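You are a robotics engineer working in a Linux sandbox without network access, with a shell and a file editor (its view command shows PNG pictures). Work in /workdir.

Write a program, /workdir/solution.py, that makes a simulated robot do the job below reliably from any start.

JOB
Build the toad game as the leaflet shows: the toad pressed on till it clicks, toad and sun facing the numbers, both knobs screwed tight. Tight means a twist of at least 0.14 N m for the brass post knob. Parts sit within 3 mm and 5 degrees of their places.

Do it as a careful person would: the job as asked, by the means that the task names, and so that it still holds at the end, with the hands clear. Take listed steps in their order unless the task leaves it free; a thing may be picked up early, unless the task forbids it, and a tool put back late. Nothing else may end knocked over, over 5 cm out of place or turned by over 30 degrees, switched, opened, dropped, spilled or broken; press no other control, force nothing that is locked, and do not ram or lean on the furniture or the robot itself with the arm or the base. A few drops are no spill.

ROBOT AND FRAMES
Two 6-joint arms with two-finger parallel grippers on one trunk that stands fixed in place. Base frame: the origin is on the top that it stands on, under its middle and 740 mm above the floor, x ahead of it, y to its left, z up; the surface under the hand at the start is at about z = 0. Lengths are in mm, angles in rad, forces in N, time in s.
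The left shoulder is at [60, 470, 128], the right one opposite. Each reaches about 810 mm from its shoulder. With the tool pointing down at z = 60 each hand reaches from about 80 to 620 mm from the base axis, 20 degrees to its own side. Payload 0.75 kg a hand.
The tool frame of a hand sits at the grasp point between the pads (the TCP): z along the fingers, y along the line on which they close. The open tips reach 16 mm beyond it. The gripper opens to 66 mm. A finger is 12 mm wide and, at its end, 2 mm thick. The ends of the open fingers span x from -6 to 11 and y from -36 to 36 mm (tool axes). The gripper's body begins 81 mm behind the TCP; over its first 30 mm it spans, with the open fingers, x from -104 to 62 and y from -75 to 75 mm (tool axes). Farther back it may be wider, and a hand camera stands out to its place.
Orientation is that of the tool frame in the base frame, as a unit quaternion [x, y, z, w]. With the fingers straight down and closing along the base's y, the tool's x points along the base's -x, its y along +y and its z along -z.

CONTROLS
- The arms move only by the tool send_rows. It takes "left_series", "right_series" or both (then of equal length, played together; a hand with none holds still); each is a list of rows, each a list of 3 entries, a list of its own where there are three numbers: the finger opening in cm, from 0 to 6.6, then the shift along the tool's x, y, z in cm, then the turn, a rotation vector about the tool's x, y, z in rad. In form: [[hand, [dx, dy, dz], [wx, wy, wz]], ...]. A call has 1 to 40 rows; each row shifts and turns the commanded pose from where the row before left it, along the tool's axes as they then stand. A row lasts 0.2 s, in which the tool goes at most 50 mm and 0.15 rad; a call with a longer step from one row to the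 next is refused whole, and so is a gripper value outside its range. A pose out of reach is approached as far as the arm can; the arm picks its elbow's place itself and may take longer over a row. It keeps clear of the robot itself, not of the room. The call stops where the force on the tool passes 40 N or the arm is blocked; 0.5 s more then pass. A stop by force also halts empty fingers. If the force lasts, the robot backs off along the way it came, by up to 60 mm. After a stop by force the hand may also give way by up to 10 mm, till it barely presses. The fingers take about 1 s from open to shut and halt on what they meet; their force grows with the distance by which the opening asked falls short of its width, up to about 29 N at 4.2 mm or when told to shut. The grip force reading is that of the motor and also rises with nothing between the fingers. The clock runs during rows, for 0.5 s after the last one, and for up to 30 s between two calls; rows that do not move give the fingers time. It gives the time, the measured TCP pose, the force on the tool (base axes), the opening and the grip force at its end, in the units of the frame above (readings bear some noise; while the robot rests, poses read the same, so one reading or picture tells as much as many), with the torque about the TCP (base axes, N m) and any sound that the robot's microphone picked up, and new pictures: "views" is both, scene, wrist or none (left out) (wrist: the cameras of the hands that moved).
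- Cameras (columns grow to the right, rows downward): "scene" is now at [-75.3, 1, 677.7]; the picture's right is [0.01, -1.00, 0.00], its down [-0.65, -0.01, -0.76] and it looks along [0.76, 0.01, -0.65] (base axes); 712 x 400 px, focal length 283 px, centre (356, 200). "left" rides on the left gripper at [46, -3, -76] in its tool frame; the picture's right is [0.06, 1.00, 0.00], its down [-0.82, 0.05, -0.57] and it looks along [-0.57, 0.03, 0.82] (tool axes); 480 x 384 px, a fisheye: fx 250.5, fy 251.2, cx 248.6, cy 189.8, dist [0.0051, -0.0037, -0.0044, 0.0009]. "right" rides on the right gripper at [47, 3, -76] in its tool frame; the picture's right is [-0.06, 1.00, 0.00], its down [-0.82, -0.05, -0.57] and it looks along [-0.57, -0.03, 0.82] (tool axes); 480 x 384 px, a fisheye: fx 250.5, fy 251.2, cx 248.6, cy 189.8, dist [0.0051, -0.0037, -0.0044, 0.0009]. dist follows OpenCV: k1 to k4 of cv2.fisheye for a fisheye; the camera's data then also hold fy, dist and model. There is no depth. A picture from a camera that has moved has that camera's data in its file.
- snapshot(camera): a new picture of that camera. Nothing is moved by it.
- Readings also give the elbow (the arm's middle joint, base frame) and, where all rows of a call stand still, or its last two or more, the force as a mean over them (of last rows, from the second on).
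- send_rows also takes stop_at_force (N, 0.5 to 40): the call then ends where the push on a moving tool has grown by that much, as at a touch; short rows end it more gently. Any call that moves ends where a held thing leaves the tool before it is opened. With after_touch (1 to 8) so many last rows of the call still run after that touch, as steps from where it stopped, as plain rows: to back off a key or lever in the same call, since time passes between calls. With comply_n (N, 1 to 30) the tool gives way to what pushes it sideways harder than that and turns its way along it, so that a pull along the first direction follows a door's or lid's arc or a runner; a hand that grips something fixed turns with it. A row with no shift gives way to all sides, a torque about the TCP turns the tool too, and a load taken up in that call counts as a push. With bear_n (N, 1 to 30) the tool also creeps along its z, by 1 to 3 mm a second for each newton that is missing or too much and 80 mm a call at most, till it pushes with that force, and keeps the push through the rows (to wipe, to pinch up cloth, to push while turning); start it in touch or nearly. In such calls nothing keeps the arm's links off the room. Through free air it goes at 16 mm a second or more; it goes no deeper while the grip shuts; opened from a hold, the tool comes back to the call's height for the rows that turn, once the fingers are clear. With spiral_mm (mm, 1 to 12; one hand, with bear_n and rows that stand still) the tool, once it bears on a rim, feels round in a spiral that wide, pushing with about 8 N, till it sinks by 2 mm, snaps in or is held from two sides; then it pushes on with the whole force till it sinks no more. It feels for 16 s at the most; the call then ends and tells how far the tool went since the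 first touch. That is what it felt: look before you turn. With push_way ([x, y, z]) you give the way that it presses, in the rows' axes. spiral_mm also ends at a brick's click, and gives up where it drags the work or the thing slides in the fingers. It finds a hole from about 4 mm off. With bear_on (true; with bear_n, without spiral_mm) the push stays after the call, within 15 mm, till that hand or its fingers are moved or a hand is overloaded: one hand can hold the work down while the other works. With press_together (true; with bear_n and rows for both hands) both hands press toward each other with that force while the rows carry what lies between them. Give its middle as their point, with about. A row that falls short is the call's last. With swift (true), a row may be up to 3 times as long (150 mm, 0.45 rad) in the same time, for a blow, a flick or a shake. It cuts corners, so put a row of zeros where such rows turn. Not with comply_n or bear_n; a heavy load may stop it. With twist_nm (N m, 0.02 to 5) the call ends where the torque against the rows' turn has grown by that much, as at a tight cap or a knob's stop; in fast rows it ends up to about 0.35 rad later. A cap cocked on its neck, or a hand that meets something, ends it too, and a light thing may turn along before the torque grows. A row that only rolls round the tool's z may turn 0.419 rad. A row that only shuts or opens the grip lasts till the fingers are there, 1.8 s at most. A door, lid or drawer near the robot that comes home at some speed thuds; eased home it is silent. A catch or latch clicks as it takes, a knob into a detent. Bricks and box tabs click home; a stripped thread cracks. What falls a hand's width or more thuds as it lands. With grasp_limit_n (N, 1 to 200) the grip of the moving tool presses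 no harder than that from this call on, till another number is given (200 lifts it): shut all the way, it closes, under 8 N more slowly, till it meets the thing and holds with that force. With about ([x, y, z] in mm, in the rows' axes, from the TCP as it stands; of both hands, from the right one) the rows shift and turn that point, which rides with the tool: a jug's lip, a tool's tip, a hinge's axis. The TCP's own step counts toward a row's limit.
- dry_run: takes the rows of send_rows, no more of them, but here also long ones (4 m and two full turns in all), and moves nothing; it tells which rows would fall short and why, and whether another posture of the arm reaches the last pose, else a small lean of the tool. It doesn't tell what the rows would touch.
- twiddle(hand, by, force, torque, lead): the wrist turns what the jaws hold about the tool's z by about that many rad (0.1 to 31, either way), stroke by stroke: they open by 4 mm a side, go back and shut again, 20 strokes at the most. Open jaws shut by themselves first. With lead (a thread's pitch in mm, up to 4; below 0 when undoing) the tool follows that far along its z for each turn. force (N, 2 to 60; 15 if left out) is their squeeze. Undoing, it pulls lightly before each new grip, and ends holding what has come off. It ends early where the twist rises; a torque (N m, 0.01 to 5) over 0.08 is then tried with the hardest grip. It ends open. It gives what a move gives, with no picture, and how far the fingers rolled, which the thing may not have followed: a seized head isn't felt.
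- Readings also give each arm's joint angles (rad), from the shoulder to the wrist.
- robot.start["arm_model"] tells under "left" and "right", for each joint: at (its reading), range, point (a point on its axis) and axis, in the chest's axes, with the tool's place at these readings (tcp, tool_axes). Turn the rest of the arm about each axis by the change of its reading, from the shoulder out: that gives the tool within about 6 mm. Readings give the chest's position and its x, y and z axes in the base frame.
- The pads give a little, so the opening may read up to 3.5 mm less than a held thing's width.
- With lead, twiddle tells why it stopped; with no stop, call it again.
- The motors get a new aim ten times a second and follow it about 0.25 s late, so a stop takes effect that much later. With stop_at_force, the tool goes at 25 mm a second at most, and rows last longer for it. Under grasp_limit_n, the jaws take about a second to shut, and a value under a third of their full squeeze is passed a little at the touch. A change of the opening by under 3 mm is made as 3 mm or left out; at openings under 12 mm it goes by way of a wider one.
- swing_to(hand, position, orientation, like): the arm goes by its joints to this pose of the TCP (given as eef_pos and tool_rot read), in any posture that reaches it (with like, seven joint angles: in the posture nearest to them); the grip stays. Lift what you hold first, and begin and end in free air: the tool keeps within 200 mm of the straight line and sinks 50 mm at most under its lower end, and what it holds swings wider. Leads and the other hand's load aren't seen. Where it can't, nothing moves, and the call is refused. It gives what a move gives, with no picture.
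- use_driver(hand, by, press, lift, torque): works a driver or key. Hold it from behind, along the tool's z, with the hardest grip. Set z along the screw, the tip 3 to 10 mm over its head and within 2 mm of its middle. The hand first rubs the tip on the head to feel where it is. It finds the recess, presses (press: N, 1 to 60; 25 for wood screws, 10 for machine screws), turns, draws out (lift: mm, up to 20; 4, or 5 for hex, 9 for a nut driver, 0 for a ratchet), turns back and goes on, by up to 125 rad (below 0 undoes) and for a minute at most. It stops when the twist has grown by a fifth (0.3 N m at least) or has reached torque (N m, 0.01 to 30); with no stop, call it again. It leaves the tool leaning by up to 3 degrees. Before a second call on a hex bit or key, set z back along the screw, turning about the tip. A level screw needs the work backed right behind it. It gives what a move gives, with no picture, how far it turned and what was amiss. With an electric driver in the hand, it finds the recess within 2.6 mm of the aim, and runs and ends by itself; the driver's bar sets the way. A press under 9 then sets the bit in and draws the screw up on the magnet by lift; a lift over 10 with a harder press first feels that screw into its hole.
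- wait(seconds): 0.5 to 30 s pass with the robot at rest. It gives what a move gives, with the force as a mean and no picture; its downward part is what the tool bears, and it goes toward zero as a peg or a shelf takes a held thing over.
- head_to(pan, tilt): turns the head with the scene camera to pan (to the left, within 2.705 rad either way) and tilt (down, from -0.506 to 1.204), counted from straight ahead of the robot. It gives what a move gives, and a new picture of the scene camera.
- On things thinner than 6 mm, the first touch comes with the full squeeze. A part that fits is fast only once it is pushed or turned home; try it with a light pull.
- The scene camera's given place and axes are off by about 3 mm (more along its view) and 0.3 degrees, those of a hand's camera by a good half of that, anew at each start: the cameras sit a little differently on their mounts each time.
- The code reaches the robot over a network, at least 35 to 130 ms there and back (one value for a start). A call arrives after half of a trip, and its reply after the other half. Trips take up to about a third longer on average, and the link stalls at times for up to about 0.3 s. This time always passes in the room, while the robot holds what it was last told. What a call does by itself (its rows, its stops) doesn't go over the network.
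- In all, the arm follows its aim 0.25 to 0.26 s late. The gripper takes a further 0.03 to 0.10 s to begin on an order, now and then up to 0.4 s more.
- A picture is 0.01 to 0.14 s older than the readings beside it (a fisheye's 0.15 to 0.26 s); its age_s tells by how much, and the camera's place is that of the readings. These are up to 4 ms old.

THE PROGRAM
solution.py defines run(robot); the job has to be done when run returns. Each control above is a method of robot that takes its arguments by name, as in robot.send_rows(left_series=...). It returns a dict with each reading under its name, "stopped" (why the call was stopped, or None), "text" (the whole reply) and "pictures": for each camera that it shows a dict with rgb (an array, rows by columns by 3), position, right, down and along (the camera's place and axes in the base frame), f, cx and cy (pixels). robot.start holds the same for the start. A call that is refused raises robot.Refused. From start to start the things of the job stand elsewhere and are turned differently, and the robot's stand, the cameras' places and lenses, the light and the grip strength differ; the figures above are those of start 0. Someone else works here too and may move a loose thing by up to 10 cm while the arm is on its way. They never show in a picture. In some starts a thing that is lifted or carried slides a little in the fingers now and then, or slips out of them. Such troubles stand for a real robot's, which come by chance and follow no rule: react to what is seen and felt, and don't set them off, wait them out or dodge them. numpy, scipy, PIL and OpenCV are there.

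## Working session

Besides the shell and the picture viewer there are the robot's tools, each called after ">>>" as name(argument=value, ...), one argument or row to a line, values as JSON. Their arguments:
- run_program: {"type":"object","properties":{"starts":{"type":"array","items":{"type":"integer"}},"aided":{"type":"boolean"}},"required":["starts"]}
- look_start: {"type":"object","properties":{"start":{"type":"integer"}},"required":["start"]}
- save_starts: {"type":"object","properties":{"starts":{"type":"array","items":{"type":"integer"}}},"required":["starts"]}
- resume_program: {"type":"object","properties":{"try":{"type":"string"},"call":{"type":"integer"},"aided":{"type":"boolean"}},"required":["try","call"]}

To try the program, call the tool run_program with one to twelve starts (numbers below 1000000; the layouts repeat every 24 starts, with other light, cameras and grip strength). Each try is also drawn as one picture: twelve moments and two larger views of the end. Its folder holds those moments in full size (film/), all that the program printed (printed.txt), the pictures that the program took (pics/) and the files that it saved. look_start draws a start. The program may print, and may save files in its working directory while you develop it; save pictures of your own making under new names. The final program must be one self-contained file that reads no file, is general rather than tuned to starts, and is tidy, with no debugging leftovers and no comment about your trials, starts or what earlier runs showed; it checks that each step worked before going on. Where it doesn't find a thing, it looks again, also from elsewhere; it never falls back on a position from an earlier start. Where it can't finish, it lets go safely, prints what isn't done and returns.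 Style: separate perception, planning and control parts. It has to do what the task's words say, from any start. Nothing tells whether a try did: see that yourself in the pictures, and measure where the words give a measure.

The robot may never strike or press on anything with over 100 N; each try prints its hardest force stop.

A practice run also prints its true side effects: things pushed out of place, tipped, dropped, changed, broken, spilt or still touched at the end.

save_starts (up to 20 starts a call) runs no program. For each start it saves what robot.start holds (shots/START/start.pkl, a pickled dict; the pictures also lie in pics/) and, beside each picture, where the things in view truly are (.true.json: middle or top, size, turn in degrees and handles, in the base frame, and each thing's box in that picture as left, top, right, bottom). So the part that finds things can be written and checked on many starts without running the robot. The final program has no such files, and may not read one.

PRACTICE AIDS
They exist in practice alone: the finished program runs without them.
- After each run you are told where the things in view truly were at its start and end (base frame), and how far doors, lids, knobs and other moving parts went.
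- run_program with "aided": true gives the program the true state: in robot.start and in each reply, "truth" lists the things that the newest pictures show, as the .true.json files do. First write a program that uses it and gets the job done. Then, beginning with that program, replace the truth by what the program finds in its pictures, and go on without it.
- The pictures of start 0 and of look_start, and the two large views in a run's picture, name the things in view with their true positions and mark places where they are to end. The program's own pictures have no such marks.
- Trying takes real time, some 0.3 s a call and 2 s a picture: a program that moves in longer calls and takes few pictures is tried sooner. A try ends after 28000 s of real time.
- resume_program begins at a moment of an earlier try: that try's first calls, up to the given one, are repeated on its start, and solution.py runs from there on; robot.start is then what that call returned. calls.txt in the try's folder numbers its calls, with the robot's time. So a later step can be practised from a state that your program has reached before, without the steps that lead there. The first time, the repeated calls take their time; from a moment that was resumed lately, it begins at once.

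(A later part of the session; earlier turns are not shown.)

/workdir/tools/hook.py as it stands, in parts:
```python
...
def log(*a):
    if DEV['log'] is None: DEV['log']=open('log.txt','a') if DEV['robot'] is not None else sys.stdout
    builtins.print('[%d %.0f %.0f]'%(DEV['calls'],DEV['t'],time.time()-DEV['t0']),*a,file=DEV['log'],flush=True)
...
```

```bash
cd /workdir; cat > tools/lg.sh <<'E'
#!/bin/bash
# usage: lg.sh RUN from to
cut -c1-${4:-210} /workdir/runs/$1/log.txt | grep -v "CHECKP" | awk -F'[][ ]' -v a=$2 -v b=$3 '($2>=a && $2<=b)'
E
chmod +x tools/lg.sh; tools/lg.sh 044_start129 330 484; grep "settle miss" runs/044_start129/log.txt | cut -c1-220 | head -20
```

```text
[332 531 684] watch x 0.3..1.3 y -1.5..-0.3 z -0.6..2.1 | x 0.1..0.7 y -1.1..-0.4 z 0.3..1.2 [0.96 0.96]
[332 531 685] sight deck True [0.96 0.96] (430.3 78.4 58.7 | 0.2 -0.1 93.3) x 0.0..0.7 y -1.2..-0.4 z 0.2..1.3
[332 531 685]   true cabinet [430.0, 77.0, 59.0] 94.0 0 [0.0, 117.0] believed (429.6 78.0 -0.0 | 0.0 -0.0 93.5) [430.  78.  58.]
[332 531 685]   true deck [430.0, 77.0, 75.0] 93.0 0 [58.0, 92.0] believed (429.6 78.0 58.0 | 0.0 -0.0 93.5) [430.  78.  75.]
[332 531 685] ===== ferry knob
[333 531 687] table [('cabinet', 0.93), ('deck tray', 0.94), ('leaflet', 0.73), ('board tray', 0.93)]
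[333 531 696] ROUTE knob right rest 13.0 pad[ 2  2 13] lean40 w25 (370.0 62.5 66.0 | 0.0 0.0 -135.0) None
[337 549 705] sight knob True [0.88 0.82] (636.0 -400.2 -0.0 | -0.0 0.0 0.7) 
[338 551 706] settle miss right 2.9 [1.1 1.  2.4] [-5.9  1.3  1.5] q [-0.07  0.59  1.52  0.82  0.71  1.71] dq [ 2. -3. -2.  2. -2. -4.] bias [ 0. -0.  4. -5. -0.  2.]
[340 552 708] sight knob True [0.89 0.85] (636.1 -398.8 -0.0 | -0.0 0.0 0.6) 
[344 556 711] fingers 0 [24.5]
[347 559 714] sight knob True [0.91 0.87] (635.9 -398.0 24.3 | 2.6 -2.9 0.6) 
[347 559 721] ROUTE knob right rest 11.5 pad[ 1  1 12] lean36 w24 (370.0 62.5 66.0 | 0.0 0.0 0.0) None
[351 580 747] sight knob True [0.89 0.85] (368.8 61.4 90.4 | -0.1 -0.0 -0.1) 
[354 585 754] sight knob True [0.87 0.92] (369.4 60.4 89.1 | -1.3 1.9 -0.5) 
[354 585 754] observed 2 x -1.2..-0.9 y -2.6..-2.3 z 22.8..22.8 (0.57 0.08 -1.71 | 0.07 2.39 0.57) [0.96 0.93]
[356 589 759] lowered (2.62 -1.52 -1.57 | 0.19 0.16 0.14) [-0.7 -0.2  6. ]
[359 592 763] ROUTE knob left fit 2.2 pad[-2 -3 12] lean0 w25 (322.1 196.1 106.0 | 0.0 0.0 3.3) None
[364 611 776] sight knob True [0.85 0.86] (370.1 63.7 66.2 | -0.1 -0.0 -0.3) 
[367 614 779] sight knob True [0.84 0.89] (370.6 63.3 66.4 | -0.1 -0.0 -0.2) 
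[370 617 781] settle miss left 1.4 [-0.2 -0.2 -1.3] [ 0.5 -0.4 -2.8] q [0.92 0.59 1.18 0.   1.37 1.96] dq [ 0.  2.  1.  1. -2. -2.] bias [ 4.  6. -5. -1.  2.  1.]
[371 618 782] fingers 0 [25.9]
[374 621 786] sight knob True [0.82 0.87] (370.6 63.7 90.1 | 0.2 0.1 -0.2) 
[374 621 786] ROUTE knob left fit 0.3 pad[-2 -3 11] lean0 w26 (322.1 195.3 106.0 | -0.0 -0.0 -56.6) None
[377 627 793] sight knob True [0.88 0.94] (294.6 275.9 25.0 | -0.2 -0.6 -0.2) 
[381 634 804] in hand (0.89 -0.59 0.89 | 0.13 -0.12 -0.14)
[381 634 804] sight knob True [0.89 0.94] (293.7 277.9 24.6 | -0.2 -0.8 -0.8) 
[381 634 804] observed 2 x -1.4..-1.3 y 2.9..3.0 z 24.6..24.6 (0.28 0.01 -1.05 | 0.47 0.03 0.03) None
[383 638 809] settle miss left 2.5 [-2.3  0.5 -0.7] [-3.7  2.1 -1.1] q [0.69 0.07 2.22 0.02 0.85 1.73] dq [ 3. -3.  7.  2. -2. -1.] bias [ 6.  4.  1. -1. -3.  4.]
[384 640 811] lowered (0.65 0.93 -3.92 | 0.10 0.09 0.16) [-3.3  1.6 11.4]
[387 644 814] ===== build_in toad
[389 645 816] table [('cabinet', 0.94), ('deck tray', 0.94), ('leaflet', 0.72), ('board tray', 0.94)]
[389 645 819] ROUTE toad right rest 15.3 pad[ 0  0 14] lean40 w45 (432.5 0.0 66.0 | 0.0 0.0 90.0) None
[393 656 827] sight toad True [0.71 0.93] (642.4 -157.3 5.0 | -0.0 -0.0 88.2) 
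[396 658 830] sight toad True [0.7  0.92] (642.0 -157.4 5.0 | -0.0 -0.0 87.9) 
[400 664 834] fingers 0 [41.6]
[403 666 838] in hand (0.00 0.00 0.00 | 0.00 0.00 0.00)
[403 666 838] sight toad True [0.69 0.91] (639.8 -160.0 22.9 | 0.2 0.8 88.0) 
[403 666 840] ROUTE toad right rest 14.7 pad[ 1 -1 14] lean40 w42 (422.5 42.5 66.0 | 0.0 0.0 180.0) None
[407 683 860] in hand (0.00 0.00 0.00 | 0.00 0.00 0.00)
[407 683 860] sight toad True [0.7  0.94] (422.7 42.3 88.8 | -1.1 0.1 179.8) 
[411 692 874] in hand (0.00 0.00 0.00 | 0.00 0.00 0.00)
[411 692 874] sight toad True [0.7  0.94] (421.0 41.3 86.4 | 2.0 0.3 179.7) 
[411 692 874] observed 2 x 0.2..0.9 y 1.8..2.5 z 19.0..21.0 (-0.27 1.03 -0.13 | -0.72 -1.09 -0.26) [0.95 0.93]
[414 698 882] lowered (1.58 0.15 -2.38 | -0.42 0.23 -0.07) [ 0.8 -0.4  2.8]
[417 702 886] ROUTE toad left fit 6.2 pad[ 0  0 14] lean10 w45 (399.1 75.6 66.3 | -0.0 -0.0 93.1) None
[422 714 896] sight toad True [0.76 0.93] (422.3 44.2 66.2 | -0.0 -0.1 180.0) 
[423 716 897] settle miss left 2.7 [ 1.2 -1.   2.1] [ 1.  -0.9  5.1] q [ 0.82  0.64  1.    0.1   1.34 -0.56] dq [ -2.   2. -11.   5.   4.  -9.] bias [ 3.  3. -0. -0. -1. -0.]
[425 717 899] sight toad True [0.7  0.92] (423.2 45.0 66.3 | -0.0 -0.1 -179.7) 
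[428 721 903] settle miss left 15.4 [ 2.3 -3.7 14.7] [ 1.4 -2.  13.6] q [ 0.83  0.65  1.03  0.11  1.28 -0.55] dq [ -2. -19. -12.  10.  -4.  -3.] bias [ 1. -3. -5.  5. -5. -5.]
[428 721 903] PRINT Trouble: the hand did not get round the toad.
[433 726 907] table [('cabinet', 0.92), ('deck tray', 0.95), ('leaflet', 0.7), ('board tray', 0.92)]
[433 726 908] ROUTE toad left fit 6.1 pad[ 0  0 14] lean10 w45 (400.2 76.2 66.0 | -0.0 -0.0 93.6) None
[437 729 911] sight toad True [0.73 0.92] (423.7 44.4 66.2 | -0.0 -0.1 -178.8) 
[438 731 912] settle miss left 2.8 [1.4 0.9 2.2] [ 0.9 -0.2  6.3] q [ 0.82  0.64  1.02  0.1   1.33 -0.53] dq [-3. -5.  1. -1. -2. -0.] bias [ 1. -2. -2.  3. -6. -3.]
[440 732 914] sight toad True [0.71 0.91] (425.1 45.9 66.4 | -0.0 -0.1 -179.2) 
[443 737 918] settle miss left 15.1 [ 4.  -1.5 14.5] [-3.6  4.9 15.5] q [ 0.82  0.65  1.03  0.11  1.28 -0.53] dq [ -6. -20.  -9.   8.  -5.   1.] bias [-4. -7. -7.  8. -7. -3.]
[443 737 918] PRINT Trouble: the hand did not get round the toad.
[448 741 923] table [('cabinet', 0.92), ('deck tray', 0.94), ('leaflet', 0.7), ('board tray', 0.93)]
[448 741 923] ROUTE toad left fit 5.9 pad[ 0  0 14] lean10 w45 (400.6 76.6 66.0 | -0.0 -0.0 93.5) None
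[452 744 926] sight toad True [0.77 0.91] (423.5 44.4 66.2 | -0.1 -0.1 -179.4) 
[455 748 929] sight toad True [0.71 0.91] (421.7 44.5 66.3 | 0.0 -0.1 -179.4) 
[458 752 933] settle miss left 14.4 [ 3.7 -2.9 13.6] [-1.5  3.6 16.8] q [ 0.83  0.65  1.02  0.1   1.28 -0.54] dq [ -3. -14. -16.   5.  -2.   1.] bias [ -5. -13. -10.   9.  -6.  -4.]
[458 752 933] PRINT Trouble: the hand did not get round the toad.
[466 760 940] table [('cabinet', 0.94), ('deck tray', 0.94), ('leaflet', 0.71), ('board tray', 0.94)]
[466 760 940] ROUTE toad left fit 6.0 pad[ 0  0 14] lean10 w45 (399.9 76.3 66.0 | 0.0 -0.0 93.5) None
[470 763 943] sight toad True [0.75 0.93] (423.2 44.2 66.2 | 0.0 -0.1 -179.6) 
[471 765 944] settle miss left 9.4 [-2.2  0.8 -9.1] [ 0.3 -1.3  3. ] q [ 0.83  0.66  1.01  0.1   1.34 -0.54] dq [ 3. 16.  1. -2.  8.  2.] bias [-2. -8. -8.  7. -4. -4.]
[473 766 946] sight toad True [0.68 0.9 ] (423.4 44.5 66.4 | 0.0 -0.1 -179.9) 
[476 769 950] settle miss left 4.7 [-0.8  1.4 -4.4] [-0.7  1.8 -2.6] q [ 0.83  0.67  1.04  0.1   1.29 -0.55] dq [ 1.  6.  2. -5.  4.  2.] bias [-2. -3. -9.  3.  1. -2.]
[476 769 950] PRINT Trouble: the hand did not get round the toad.
[476 769 950] PRINT Stopped there were too many troubles with one step
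[476 769 950] ===== clear_hands ()
[484 785 961] PRINT open {'toad': 1, 'wheel': 1, 'bridge': 2, 'sun board': 1, 'side board': 2, 'knob': 2} calls 484 t 785 real 961
[90 256 321] settle miss left 1.5 [-0.8 -0.8 -0.9] [-6.6  0.5 -0.1] q [0.19 0.56 1.36 0.   1.22 1.68] dq [ 0. -0.  3.  5. -2. -0.] bias [ 0. -3.  6. -1. -4.  1.]
[109 281 354] settle miss left 1.9 [ 0.6 -1.   1.4] [ 0.1  0.5 -2.5] q [0.77 0.58 1.13 0.   1.42 0.83] dq [ 1.  2. -8. -1.  4.  1.] bias [ 2. -2. 11. -1. -7.  0.]
[116 287 363] settle miss left 2.1 [1.1 0.5 1.8] [ 3.9 -3.3 -1. ] q [0.76 0.58 1.13 0.01 1.42 0.82] dq [-3. -0. -6.  1.  5. -3.] bias [-0. -2.  6.  0. -3. -0.]
[167 338 428] settle miss left 1.8 [ 0.5 -1.7 -0.6] [ 7.7 -0.4 -2.1] q [0.08 0.73 1.08 0.27 1.33 1.51] dq [ 2.  3. -2.  3. -1.  0.] bias [ 3.  3. -0. -1.  1.  3.]
[188 380 485] settle miss left 1.6 [ 1.1 -0.7  0.9] [ 4.9 -6.4 -1. ] q [ 0.93  0.7   0.95 -0.21  1.36 -2.12] dq [ -2.   4. -10.   4.   4.  -5.] bias [  1.  14. -13.   0.   8.  -1.]
[244 448 569] settle miss right 6.8 [-0.6 -2.  -6.4] [10.5 12.   0.6] q [0.9  0.82 0.67 0.36 1.28 2.37] dq [-1. -1. 20.  0. -5. -5.] bias [-1. -3.  5. -4. -1.  2.]
[256 469 601] settle miss right 4.1 [-0.3 -0.5 -4. ] [ 9.7 12.6 -0.1] q [0.91 0.82 0.71 0.35 1.24 2.37] dq [ 0.  6. -0. -2.  4.  2.] bias [-1. -1.  6. -4.  0.  4.]
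[263 474 610] settle miss right 0.9 [ 0.9 -0.  -0.1] [ 4.2  4.8 -3.6] q [0.91 0.81 0.7  0.35 1.23 2.37] dq [-1.  2. -3. -0.  0.  1.] bias [-0.  1.  8. -4.  0.  4.]
[270 480 618] settle miss right 2.7 [ 0.1 -0.  -2.7] [ 9.9 13.3 -1.3] q [0.91 0.82 0.7  0.35 1.24 2.37] dq [-1.  4.  1.  2. -1.  2.] bias [-0.  4.  5. -4.  2.  5.]
[302 507 653] settle miss right 1.0 [ 0.7 -0.7  0.1] [-6.7 -8.4 -2.8] q [0.91 0.81 0.85 0.37 1.1  2.31] dq [ 0. -1.  0. -6.  1.  6.] bias [-1.  4.  6. -4.  3.  2.]
[316 518 666] settle miss right 2.5 [-0.1  0.1  2.5] [ 4.7  6.5 -2.8] q [0.91 0.81 0.83 0.36 1.12 2.32] dq [  0.   1. -10.  -1.  10.   1.] bias [-0.  2.  6. -5.  2.  3.]
[338 551 706] settle miss right 2.9 [1.1 1.  2.4] [-5.9  1.3  1.5] q [-0.07  0.59  1.52  0.82  0.71  1.71] dq [ 2. -3. -2.  2. -2. -4.] bias [ 0. -0.  4. -5. -0.  2.]
[370 617 781] settle miss left 1.4 [-0.2 -0.2 -1.3] [ 0.5 -0.4 -2.8] q [0.92 0.59 1.18 0.   1.37 1.96] dq [ 0.  2.  1.  1. -2. -2.] bias [ 4.  6. -5. -1.  2.  1.]
[383 638 809] settle miss left 2.5 [-2.3  0.5 -0.7] [-3.7  2.1 -1.1] q [0.69 0.07 2.22 0.02 0.85 1.73] dq [ 3. -3.  7.  2. -2. -1.] bias [ 6.  4.  1. -1. -3.  4.]
[423 716 897] settle miss left 2.7 [ 1.2 -1.   2.1] [ 1.  -0.9  5.1] q [ 0.82  0.64  1.    0.1   1.34 -0.56] dq [ -2.   2. -11.   5.   4.  -9.] bias [ 3.  3. -0. -0. -1. -0.]
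[428 721 903] settle miss left 15.4 [ 2.3 -3.7 14.7] [ 1.4 -2.  13.6] q [ 0.83  0.65  1.03  0.11  1.28 -0.55] dq [ -2. -19. -12.  10.  -4.  -3.] bias [ 1. -3. -5.  5. -5. -5.]
[438 731 912] settle miss left 2.8 [1.4 0.9 2.2] [ 0.9 -0.2  6.3] q [ 0.82  0.64  1.02  0.1   1.33 -0.53] dq [-3. -5.  1. -1. -2. -0.] bias [ 1. -2. -2.  3. -6. -3.]
[443 737 918] settle miss left 15.1 [ 4.  -1.5 14.5] [-3.6  4.9 15.5] q [ 0.82  0.65  1.03  0.11  1.28 -0.53] dq [ -6. -20.  -9.   8.  -5.   1.] bias [-4. -7. -7.  8. -7. -3.]
[458 752 933] settle miss left 14.4 [ 3.7 -2.9 13.6] [-1.5  3.6 16.8] q [ 0.83  0.65  1.02  0.1   1.28 -0.54] dq [ -3. -14. -16.   5.  -2.   1.] bias [ -5. -13. -10.   9.  -6.  -4.]
[471 765 944] settle miss left 9.4 [-2.2  0.8 -9.1] [ 0.3 -1.3  3. ] q [ 0.83  0.66  1.01  0.1   1.34 -0.54] dq [ 3. 16.  1. -2.  8.  2.] bias [-2. -8. -8.  7. -4. -4.]
```

```bash
cd /workdir; ls; wc -l src/*.py; ls runs | tail -20
```

```text
pics
runs
shots
solution.py
src
start0
tools
view
   300 src/a_geometry.py
   206 src/b_models.py
   381 src/c_vision.py
   325 src/d_scene.py
   149 src/e_kinematics.py
   229 src/f_planner.py
   246 src/g_routes.py
   281 src/h_station.py
   474 src/i_skills.py
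   122 src/j_job.py
  2713 total
028_start0
029_start0
030_start0
031_start0
032_start0
033_start0
034_start0
035_start0
036_start0
037_start115
037_start97
038_start97
039_start100
039_start106
040_start100
041_start100
042_start130
043_start124
044_start122
044_start129
```

```bash
cd /workdir; cat src/i_skills.py
```

```text
# =============================================================================
# CONTROL: skills, which join planning, motion and looking
# =============================================================================
class Skills:
    """The moves that all skills build on."""

    def __init__(self, station, planner):
        self.station, self.planner, self.scene, self.arms = station, planner, station.scene, station.arms

    def travel(self, arm, goal, make_room=True):
        """Takes an arm to a posture by a free path; the other arm is parked if it is in the way."""
        if arm.adrift:
            self.station.recentre(arm)
        path = self.planner.path(arm, goal)
        if path is None and make_room:
            self.park(self.planner.other(arm))
            path = self.planner.path(arm, goal)
        if path is None:
            raise Trouble(f"the {arm.side} arm finds no free path")
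        if self.station.follow({arm: np.vstack([joint_line(a, b) for a, b in zip(path, path[1:])])}):
            raise Trouble(f"the {arm.side} arm was stopped on its way")

    def park(self, arm):
        rest = arm.linkage.joints(shift(300, arm.linkage.shoulder[1], 240) @ turn(EY, math.pi))
        if joint_distance(rest, arm.posture) > 30:
            self.travel(arm, rest, make_room=False)

    def glide_to(self, arm, T, pace=16.0):
        if self.station.follow({arm: self.station.line(arm, T)}, pace):
            raise Trouble(f"the {arm.side} hand met something")

    def open_wide(self, arm):
        """Takes the fingers of an empty hand out of its camera's way."""
        if arm.load is None and arm.asked < OPEN and self.planner.obstacles(arm).clearance(Figure(arm.linkage, OPEN), arm.posture)[0] > 4:
            self.station.set_fingers([arm], OPEN)

    def look_at(self, arm, thing, target, views, later=()):
        """Adds a view of a thing, from a new side of a point, to earlier ones, if the arm gets there."""
        self.open_wide(arm)
        posture = self.planner.watch_post(arm, thing, target, views, later)
        if posture is not None:
            self.travel(arm, posture, make_room=not thing.held)
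            views.append(self.station.look(arm))
            self.scene.refine(views, COARSE_FIT)

    def let_go(self, arm, spot=None):
        """Opens a hand and draws it back; its load stays on a spot, or with the other hand."""
        thing, arm.load = arm.load, None
        if spot is not None:
            thing.pass_to(spot.base, LEANING)
        self.station.relax(arm)
        self.station.set_fingers([arm], min(max(arm.asked, arm.opening + 14 * (arm.asked == 0)), OPEN))
        self.glide_to(arm, arm.T @ shift(z=-BACK_OFF))

    def withdraw(self, arm):
        """Takes a hand out from among the things, after something has gone wrong."""
        if arm.load is not None:
            self.station.relax(arm)
            if self.planner.obstacles().clearance(arm.figure(), arm.posture)[0] < 8:
                self.glide_to(arm, moved(arm.T, self.planner.rise(arm) * EZ), pace=8.0)
        elif arm.asked == 0 or self.planner.obstacles(arm).clearance(arm.figure(), arm.posture)[0] < 12:
            self.let_go(arm)


class Scout(Skills):
    """Finds the things."""
    HEAD_TILT = 0.93

    def survey(self):
        """Finds the large things, learns the robot's own errors from them, and looks for the small ones; returns all parts."""
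        views = self.calibrate(self.overview())
        parts = self.scene.all("deck", *RACKS)
        for kinds in (("toad", "wheel", "knob", "knob"), ("bridge", "bridge")):
            area, things = HAUNTS[kinds[0]], [Thing(kind) for kind in kinds]
            near = [view for view in views if view.shows_well(self.scene.spots(*area, 20)).mean() > 0.2]
            for thing in self.seek(things, area, near):
                thing.put(shift(*np.mean(area, axis=1)))
            parts += things
        return parts

    def overview(self):
        """Finds the large things in a view of the scene camera; if that fails, with the arms aside and the head turned otherwise."""
        for pan, tilt in ((0.0, 0.0), (0.0, -0.08), (0.12, 0.05), (-0.12, 0.05)):
            self.station.order("head_to", pan=pan, tilt=self.HEAD_TILT + tilt)
            view = self.station.look()
            try:
                self.scene.find_large_things(view)
                return view
            except Trouble as trouble:
                print(f"Trouble: {trouble}.")
            for arm in self.arms:
                self.travel(arm, arm.linkage.joints(shift(250, arm.linkage.shoulder[1], 340) @ turn(EY, math.pi)))
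        raise Trouble("the large things were not found")

    def calibrate(self, overview):
        """Finds the errors of the joint readings and of the cameras' places from views of the large things."""
        views, cabinet = [overview], self.scene.one("cabinet")
        loose = {thing.link: FLAT for thing in self.scene.all(*FURNITURE)}
        loose[overview.chain[1]] = (4.0, 0.4)
        for arm, tray in zip(self.arms, self.scene.all("board tray") + self.scene.all("deck")):
            loose.update({link: (1e-3, 3 * axis + 1e-4) for link, axis in zip(arm.errors, JOINT_AXES)})
            loose[arm.mount] = (0.45, 0.2)
            visited = []
            for landmark in (cabinet, cabinet, cabinet, tray, tray):
                visited.append(self.planner.viewpoint(arm, [landmark], (250, 300), 48, unlike=visited, tries=12))
                self.travel(arm, visited[-1])
                view = self.station.look(arm)
                view.free = {arm.drift: (arm.DRIFT_MM, arm.DRIFT_DEG)}
                arm.drift.set(np.eye(4))
                if self.scene.orient(view, landmark, arm.drift, 9 if len(visited) < 4 else 5) > 0.6:
                    views.append(view)
                    if landmark is cabinet:
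                        self.scene.locate(cabinet, views[1:], combos(cabinet.T, turns(EZ, 180)), SETTLED, keep=2)
                    self.scene.refine(views, COARSE_FIT[2:], loose)
            if sum(arm.mount in view.chain for view in views) < 3:
                raise Trouble(f"the {arm.side} hand's camera does not show the things as expected")
        self.station.head.set(overview.chain[1].T)
        return views

    def seek(self, things, area, views=(), fallen=False, looks=4):
        """Looks over an area, from more and more places, till some things are found; returns those that are not."""
        views, missing, unseen = list(views), list(things), self.scene.spots(*area, 20)
        for _ in range(looks):
            for view in views:
                unseen = unseen[~view.shows_well(unseen)]
            unseen = unseen if len(unseen) > 5 else self.scene.spots(*area, 20)
            arm = self.arms[int(unseen[:, 1].mean() < 0)]
            posture = self.planner.outlook(arm, unseen)
            if posture is None or not missing:
                break
            self.open_wide(arm)
            self.travel(arm, posture)
            views.append(self.station.look(arm))
            self.scene.refine(views[-1:], COARSE_FIT)
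            missing = [thing for thing in missing if not self.discover(thing, area, views, fallen)]
        return missing

    def discover(self, thing, area, views, fallen):
        """Searches views for a thing; one that may lie anyhow has to show in a close view too."""
        found = self.scene.search(thing, views, self.scene.spots(*area, 5), fallen)
        if found and fallen:
            try:
                self.look_at(self.arms[int(thing.middle[1] < 0)], thing, thing.middle, views)
            finally:
                self.scene.forget(thing)
            found = self.scene.search(thing, views, self.scene.spots(*area, 5), fallen)
        return found

    def find_again(self, thing):
        """Looks for a lost thing round the place where it was last, and then all over the table."""
        near = np.clip(thing.middle[:2, None] + (-130, 130), TABLE[:, :1], TABLE[:, 1:])
        tiles = itertools.product(*(zip(cuts, cuts[1:]) for cuts in (np.linspace(*TABLE[0], 3), np.linspace(*TABLE[1], 5))))
        areas = [near, *sorted(tiles, key=lambda tile: norm(np.mean(tile, axis=1) - thing.middle[:2]))]
        for k, area in enumerate(areas):
            if not self.seek([thing], area, [] if thing.kind in SMALL else [self.station.look()], True, 2 if k else 4):
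                return
        raise Trouble(f"the {thing.kind} was not found")

    def check_table(self):
        """Makes sure that the large things stand where they are thought to, and finds those again that do not."""
        def doubtful(view):
            self.scene.refine([view], COARSE_FIT)
            return [thing for thing in self.scene.all(*FURNITURE, "leaflet") if self.scene.evidence([view], thing)[0] < 0.5]

        if doubtful(self.station.look()):
            for arm in self.arms:
                self.park(arm)
            view = self.station.look()
            for thing in doubtful(view):
                if not self.scene.find_near(thing, view) and thing.kind == "cabinet":
                    raise Trouble("the cabinet was lost from sight")


class Hauler(Skills):
    """Slides the cabinet over the table."""

    def drag(self, track, grips):
        """Slides the cabinet along a track by two of its posts."""
        station, cabinet = self.station, self.scene.one("cabinet")
        hands = list(zip(self.arms, grips))
        station.set_fingers(self.arms, POST_OPENING)
        for arm, grip in hands:
            self.travel(arm, arm.posture_for(moved(cabinet.T @ grip, POST_RISE * EZ)))
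        views = [station.look(arm) for arm in self.arms]
        self.scene.refine(views, COARSE_FIT)
        if self.scene.evidence(views, cabinet)[0] < 0.55:
            return
        for rise in (POST_RISE - 5, POST_RISE - 15, 0):
            goals = {arm: arm.posture_for(moved(cabinet.T @ grip, rise * EZ)) for arm, grip in hands}
            stopped = station.follow({arm: np.linspace(arm.posture, goal, 8) for arm, goal in goals.items()}, 12)
            if stopped or rise == 0 and any(gap_between(arm.linkage.tool(goal), arm.linkage.tool(arm.posture))[0] > 8 for arm, goal in goals.items()):
                raise Trouble("a hand met the cabinet")
        station.set_fingers(self.arms, 0)
        if all(17 < arm.opening < 30 for arm in self.arms):
            holds = [inv(track[0]) @ arm.linkage.tool(arm.posture) for arm in self.arms]
            station.follow({arm: arm.linkage.joints(track @ hold, limited=False) for arm, hold in zip(self.arms, holds)}, 16, free=False)
            ends = [arm.linkage.tool(arm.posture) @ inv(hold) for arm, hold in zip(self.arms, holds)]
            middle = blend(*ends, 0.5)
            cabinet.put(flat(*middle[:2, 3], yaw_of(middle)))
        station.set_fingers(self.arms, POST_OPENING)
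        station.follow({arm: np.linspace(arm.posture, arm.posture_for(moved(arm.T, POST_RISE * EZ)), 8) for arm in self.arms}, 16)

    def place_cabinet(self, goal):
        """Slides the cabinet to a pose, in as many pulls as that takes."""
        cabinet = self.scene.one("cabinet")
        for _ in range(7):
            distance, angle = gap_between(cabinet.T, goal)
            if distance < 9 and angle < 4 * DEG:
                return
            self.drag(*self.planner.next_pull(goal))
            view = self.station.look()
            if not self.scene.find_near(cabinet, view):
                raise Trouble("the cabinet was lost from sight")
            self.scene.refine([view], COARSE_FIT, {thing.link: FLAT for thing in self.scene.all(*FURNITURE)})
        raise Trouble("the cabinet did not come to its place")


class Fitter(Skills):
    """Takes the parts and builds them in."""
    ASIDES = np.array([(0, 0, 0)] * 2 + [(side * x, side * y, 0) for x, y in ((0, 0.9), (0.9, 0.4), (0, 1.8), (1.8, -0.4)) for side in SIGNS])

    def check_sight(self, thing, views):
        """Fits a thing, and what is round it, to new views; it must show about where it is thought to be."""
        self.scene.refine(views, COARSE_FIT)
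        if thing.held and self.scene.evidence(views, thing)[0] < 0.75:
            self.scene.find_in_hand(thing, views)
            self.scene.refine(views)
        edges, colours = self.scene.evidence(views, thing)
        return edges > 0.5 and edges + 0.5 * colours > 0.72

    def miss(self, thing, what):
        """The trouble with a thing that was not there to be taken; one that lies about counts as lost."""
        if not thing.held:
            self.scene.forget(thing)
        return Trouble(f"the {thing.kind} {what}")

    def take(self, thing, hold):
        """Closes a hand on a thing, looking at it twice on the way in."""
        arm, grasp, station, views = hold.arm, hold.grasp, self.station, []
        station.set_fingers([arm], grasp.gape)
        self.travel(arm, arm.posture_for(thing.T @ grasp.pose @ shift(z=-BACK_OFF)))
        for back in (22, 0):
            views.append(station.look(arm))
            if not self.check_sight(thing, views) or not self.scene.evidence(views[-1:], thing)[0] > 0.4:
                raise self.miss(thing, "is not where it was")
            miss = station.settle(arm, thing.T @ grasp.pose @ shift(z=-back), tolerance=1.5 if back else 0.8, tries=1 if back else 3)
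        if miss > 4:
            raise Trouble(f"the hand did not get round the {thing.kind}")
        station.set_fingers([arm], 0)
        if not 0.7 * grasp.width - 1.2 < arm.opening < grasp.width + 7:
            station.set_fingers([arm], max(grasp.gape, min(arm.opening + 8, OPEN)))
            self.let_go(arm)
            raise self.miss(thing, "was not gripped")
        aside = (arm.T @ shift(y=apply(inv(arm.T) @ thing.T @ grasp.pose, PAD)[1]))[:3, 3] - arm.T[:3, 3]
        thing.put(moved(thing.T, -aside))
        thing.pass_to(Grip(arm), FAST)
        thing.carrier.square_up(thing)
        arm.load = thing

    def lift(self, arm):
        """Raises a hand straight up, till what it holds is clear of everything."""
        self.glide_to(arm, moved(arm.T, self.planner.rise(arm) * EZ))
        self.check_sight(arm.load, [self.station.look(arm)])

    def lower(self, thing, T, pace=4.0):
        """Lets a held thing down slowly, to where it may touch."""
        arm = thing.carrier.arm
        thing.carrier.renew()
        if self.station.follow({arm: self.station.line(arm, T)}, pace, free=False):
            raise Trouble(f"the {thing.kind} was stopped on its way down")

    def check_room(self, thing, spot):
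        """Makes sure that the hand can still bring a thing, as it now sits in the fingers, down on a spot."""
        if not self.planner.has_room(thing.carrier.arm, spot.tool(thing, 0)):
            raise Trouble(f"the {thing.kind} sits askew in the hand")

    def rest(self, thing, ground):
        """Sets a held thing down."""
        arm = thing.carrier.arm
        self.travel(arm, arm.posture_for(ground.tool(thing, LIFT)))
        self.observe(thing, ground, LIFT, count=1)
        self.check_room(thing, ground)
        self.station.settle(arm, ground.tool(thing, 8), tolerance=1.5, tries=2)
        self.lower(thing, ground.tool(thing, -2.5))
        self.let_go(arm, ground)
        thing.put(flat(*thing.T[:2, 3], yaw_of(thing.T), ground.T[2, 3]))
        self.scene.set_down(thing)

    def hand_over(self, thing, T, taker):
        giver = thing.carrier.arm
        self.travel(giver, giver.posture_for(T @ inv(thing.in_hand)))
        self.take(thing, taker)
        self.let_go(giver)

    def observe(self, thing, spot, height, count=2):
        """Views of a held thing over its place: through its own hand's camera, and through the other's from so many sides."""
        arm = thing.carrier.arm
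        views = [self.station.look(arm)]
        self.check_sight(thing, views)
        for _ in range(count):
            self.look_at(self.planner.other(arm), thing, apply(spot.T, height * EZ), views, [arm.posture_for(spot.tool(thing, 0))])
        if not self.check_sight(thing, views):
            raise Trouble(f"the {thing.kind} has shifted in the hand")
        if spot.base is not None and self.scene.evidence(views, spot.base)[0] < 0.45:
            raise Trouble(f"the {spot.base.kind} is not where it was")
        return views

    def watch(self, thing, earlier=()):
        """Looks through both hands' cameras, and fits what shows to these and to earlier views; returns the views that hold."""
        views = [self.station.look(arm) for arm in self.arms]
        self.scene.refine([*earlier, *views], COARSE_FIT[1:])
        if not thing.held or self.scene.evidence(views, thing)[0] > 0.48:
            return [*earlier, *views]
        if not self.check_sight(thing, views):
            raise Trouble(f"the {thing.kind} has shifted in the hand")
        return views

    def aim(self, thing, spot, height, views, aside):
        """Brings a held thing to a height over its place, as the cameras see it; returns the views so far."""
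        for _ in range(3):
            self.check_room(thing, spot)
            self.station.settle(thing.carrier.arm, spot.tool(thing, height, aside), tolerance=0.6, tries=3)
            views = self.watch(thing, views)
            if np.abs(spot.misses(thing)[:, :2] - aside[:2]).max() < 0.9:
                break
        return views

    def pass_lip(self, thing, spot, lip, views):
        """Lowers a held thing past a height at which it may catch; where it does, it is raised and aimed anew."""
        arm = thing.carrier.arm
        for aside in self.ASIDES:
            views = self.aim(thing, spot, lip + 3, views, aside)
            self.lower(thing, spot.tool(thing, lip - 7, aside))
            views = self.watch(thing)
            if spot.misses(thing)[:, 2].max() < lip - 3.5:
                return views
            self.glide_to(arm, spot.tool(thing, lip + 6), pace=8.0)
        raise Trouble(f"the {thing.kind} does not go in")

    def insert(self, thing, spot, lips):
        """Brings a held thing into its place, past the heights at which it may catch."""
        arm = thing.carrier.arm
        self.travel(arm, arm.posture_for(spot.tool(thing, lips[0] + 15)))
        self.station.settle(arm, spot.tool(thing, lips[0] + 15), tolerance=1.5, tries=3)
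        views = self.observe(thing, spot, lips[0] + 5)
        for lip in lips:
            views = self.pass_lip(thing, spot, lip, views)
        self.lower(thing, spot.tool(thing, 3.0 if thing.kind == "knob" else -2.5), pace=6.0)

    def check_seat(self, thing, spot):
        """Looks whether a part that was let go sits in its place; it is then taken as built in."""
        views = self.watch(thing)
        self.scene.locate(thing, views, np.array([thing.T, spot.T]), LEANING, keep=2)
        if not self.check_sight(thing, views):
            raise self.miss(thing, "is not where it was let go")
        if not spot.seats(thing):
            raise Trouble(f"the {thing.kind} does not sit in its place")
        thing.pin(Spot(spot.base, thing.T) if thing.kind == "wheel" else spot)

    def fetch(self, thing, step, place, bearer=None):
        """Gets a part, by whatever legs that takes, into a hand that can put it into a place, or into a bearer's; returns the spot."""
        base, last_way = self.scene.one(step.base), None
        for _ in range(12):
            route = Router(self.planner, thing, base.T @ place, step.lips[0]).route(last_way)
            if not thing.held:
                self.take(thing, route.hold)
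                self.lift(route.hold.arm)
                continue
            if route.way == "fit" or route.way == "rest" and route.hold.arm is bearer:
                return Spot(base, route.target)
            if route.way == "rest":
                self.rest(thing, Spot(self.scene.ground(route.target[None, :3, 3])[1][0], route.target))
            else:
                self.hand_over(thing, route.target, route.taker)
            last_way = route.way
        raise Trouble(f"the {thing.kind} did not get into a hand that can fit it")


class Fastener(Skills):
    """Presses the toad on and screws the knobs down."""
    KNOB_GAPE, KNOB_GRIP_Z, THREAD_Z, TIGHT_NM = 38.0, 20.5, 6.0, 0.21

    def clicked(self):
        return any(word in self.station.sounds for word in ("snap", "click"))

    def press_toad(self, toad):
        """Presses on the toad's back with the fingertips till it clicks."""
        station = self.station
        arm, tool = self.planner.press_post(toad)
        station.set_fingers([arm], 24)
        self.travel(arm, arm.posture_for(toad.T @ shift(z=30) @ tool))
        self.scene.refine([station.look(arm)], COARSE_FIT)
        station.settle(arm, toad.T @ tool, tolerance=1.0)
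        station.bear(arm, 30)
        for depth in (26, 34, 42):
            if not self.clicked():
                station.relax(arm)
                station.follow({arm: station.line(arm, moved(arm.T, -depth * EZ))}, 3.0, free=False)
        station.relax(arm)
        station.set_fingers([arm], 40)
        self.glide_to(arm, moved(arm.T, 35 * EZ))
        if not self.clicked():
            raise Trouble("the toad did not click")

    @staticmethod
    def thread(knob, spot, height):
        """Takes a knob as standing on its stud, at a height."""
        knob.pass_to(spot.base, THREADED)
        knob.put(spot.T @ shift(z=height))

    def start_knob(self, knob, spot):
        """Gives a knob, which is held on its stud, a first turn about the stud, and opens the hand."""
        arm = knob.carrier.arm
        angles = np.linspace(0, min(self.planner.roll_room(arm, knob, self.KNOB_GAPE)[1], 1.6), 12)
        axis = inv(arm.T) @ spot.T
        self.station.play({arm: arm.commanded @ axis @ turn(EZ, -angles[1:]) @ inv(axis)}, twist_nm=0.12)
        arm.load = None
        self.thread(knob, spot, self.THREAD_Z)
        self.station.relax(arm)
        self.station.set_fingers([arm], self.KNOB_GAPE)

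    def tighten(self, arm):
        """Turns on in small steps; returns whether the twist rose to that of a tight knob, and stayed there."""
        self.station.relax(arm)
        readings = 0
        for _ in range(10):
            self.station.roll(arm, 0.03, 0.03)
            readings = readings + 1 if arm.twist > self.TIGHT_NM else 0
            if readings == 2:
                return True
        return False

    def stroke(self, arm, knob, spot, gently):
        """Turns the open hand back, grips a knob anew and turns it on; returns whether it became tight."""
        station = self.station
        station.roll(arm, -self.planner.roll_room(arm, knob, self.KNOB_GAPE)[0], 0.41)
        views = [station.look(arm)]
        self.scene.refine(views, COARSE_FIT)
        if self.scene.evidence(views, knob)[0] < 0.4:
            self.scene.forget(knob)
            raise Trouble("the knob is not on its stud")
        height, down = spot.misses(knob)[0, 2], turn(EY, math.pi)
        station.settle(arm, knob.T @ flat(0, 0, yaw_of(inv(knob.T) @ arm.T @ down), self.KNOB_GRIP_Z) @ down, tolerance=1.2, tries=2)
        station.set_fingers([arm], 0)
        if not 20 < arm.opening < 30:
            raise Trouble("the knob was not gripped")
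        station.relax(arm)
        if height > self.THREAD_Z - 0.5:
            station.play({arm: [arm.commanded @ shift(z=3)]})
        room = self.planner.roll_room(arm, knob, self.KNOB_GAPE)[1] - 0.3
        stopped = station.roll(arm, *((0.4, 0.04) if gently else (room, 0.3 if height > 3 else 0.15)), twist_nm=0.12)
        tight = bool(stopped) and self.tighten(arm)
        station.relax(arm)
        station.set_fingers([arm], self.KNOB_GAPE)
        return tight and height < 2.8

    def screw(self, knob, spot):
        """Screws a knob that stands on its stud down, till it has proved tight in two grips running."""
        arm = self.arms[int(spot.T[1, 3] < self.scene.one("cabinet").T[1, 3])]
        self.park(self.planner.other(arm))
        if norm(apply(inv(knob.T), arm.T[:3, 3]) - self.KNOB_GRIP_Z * EZ) > 15:
            tools = combos(knob.T, shift(z=self.KNOB_GRIP_Z + BACK_OFF), turns(EZ, 30), turn(EY, math.pi))
            tool = tools[np.nanargmin(np.abs(arm.linkage.joints(tools)[:, 5]))]
            self.station.set_fingers([arm], self.KNOB_GAPE)
            self.travel(arm, arm.posture_for(tool))
            self.scene.refine([self.station.look(arm)], COARSE_FIT)
            self.glide_to(arm, tool @ shift(z=BACK_OFF - 6))
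        tight = False
        for _ in range(14):
            was_tight, tight = tight, self.stroke(arm, knob, spot, gently=tight)
            if was_tight and tight:
                knob.pin(spot)
                return self.let_go(arm)
        raise Trouble("the knob did not become tight")
```

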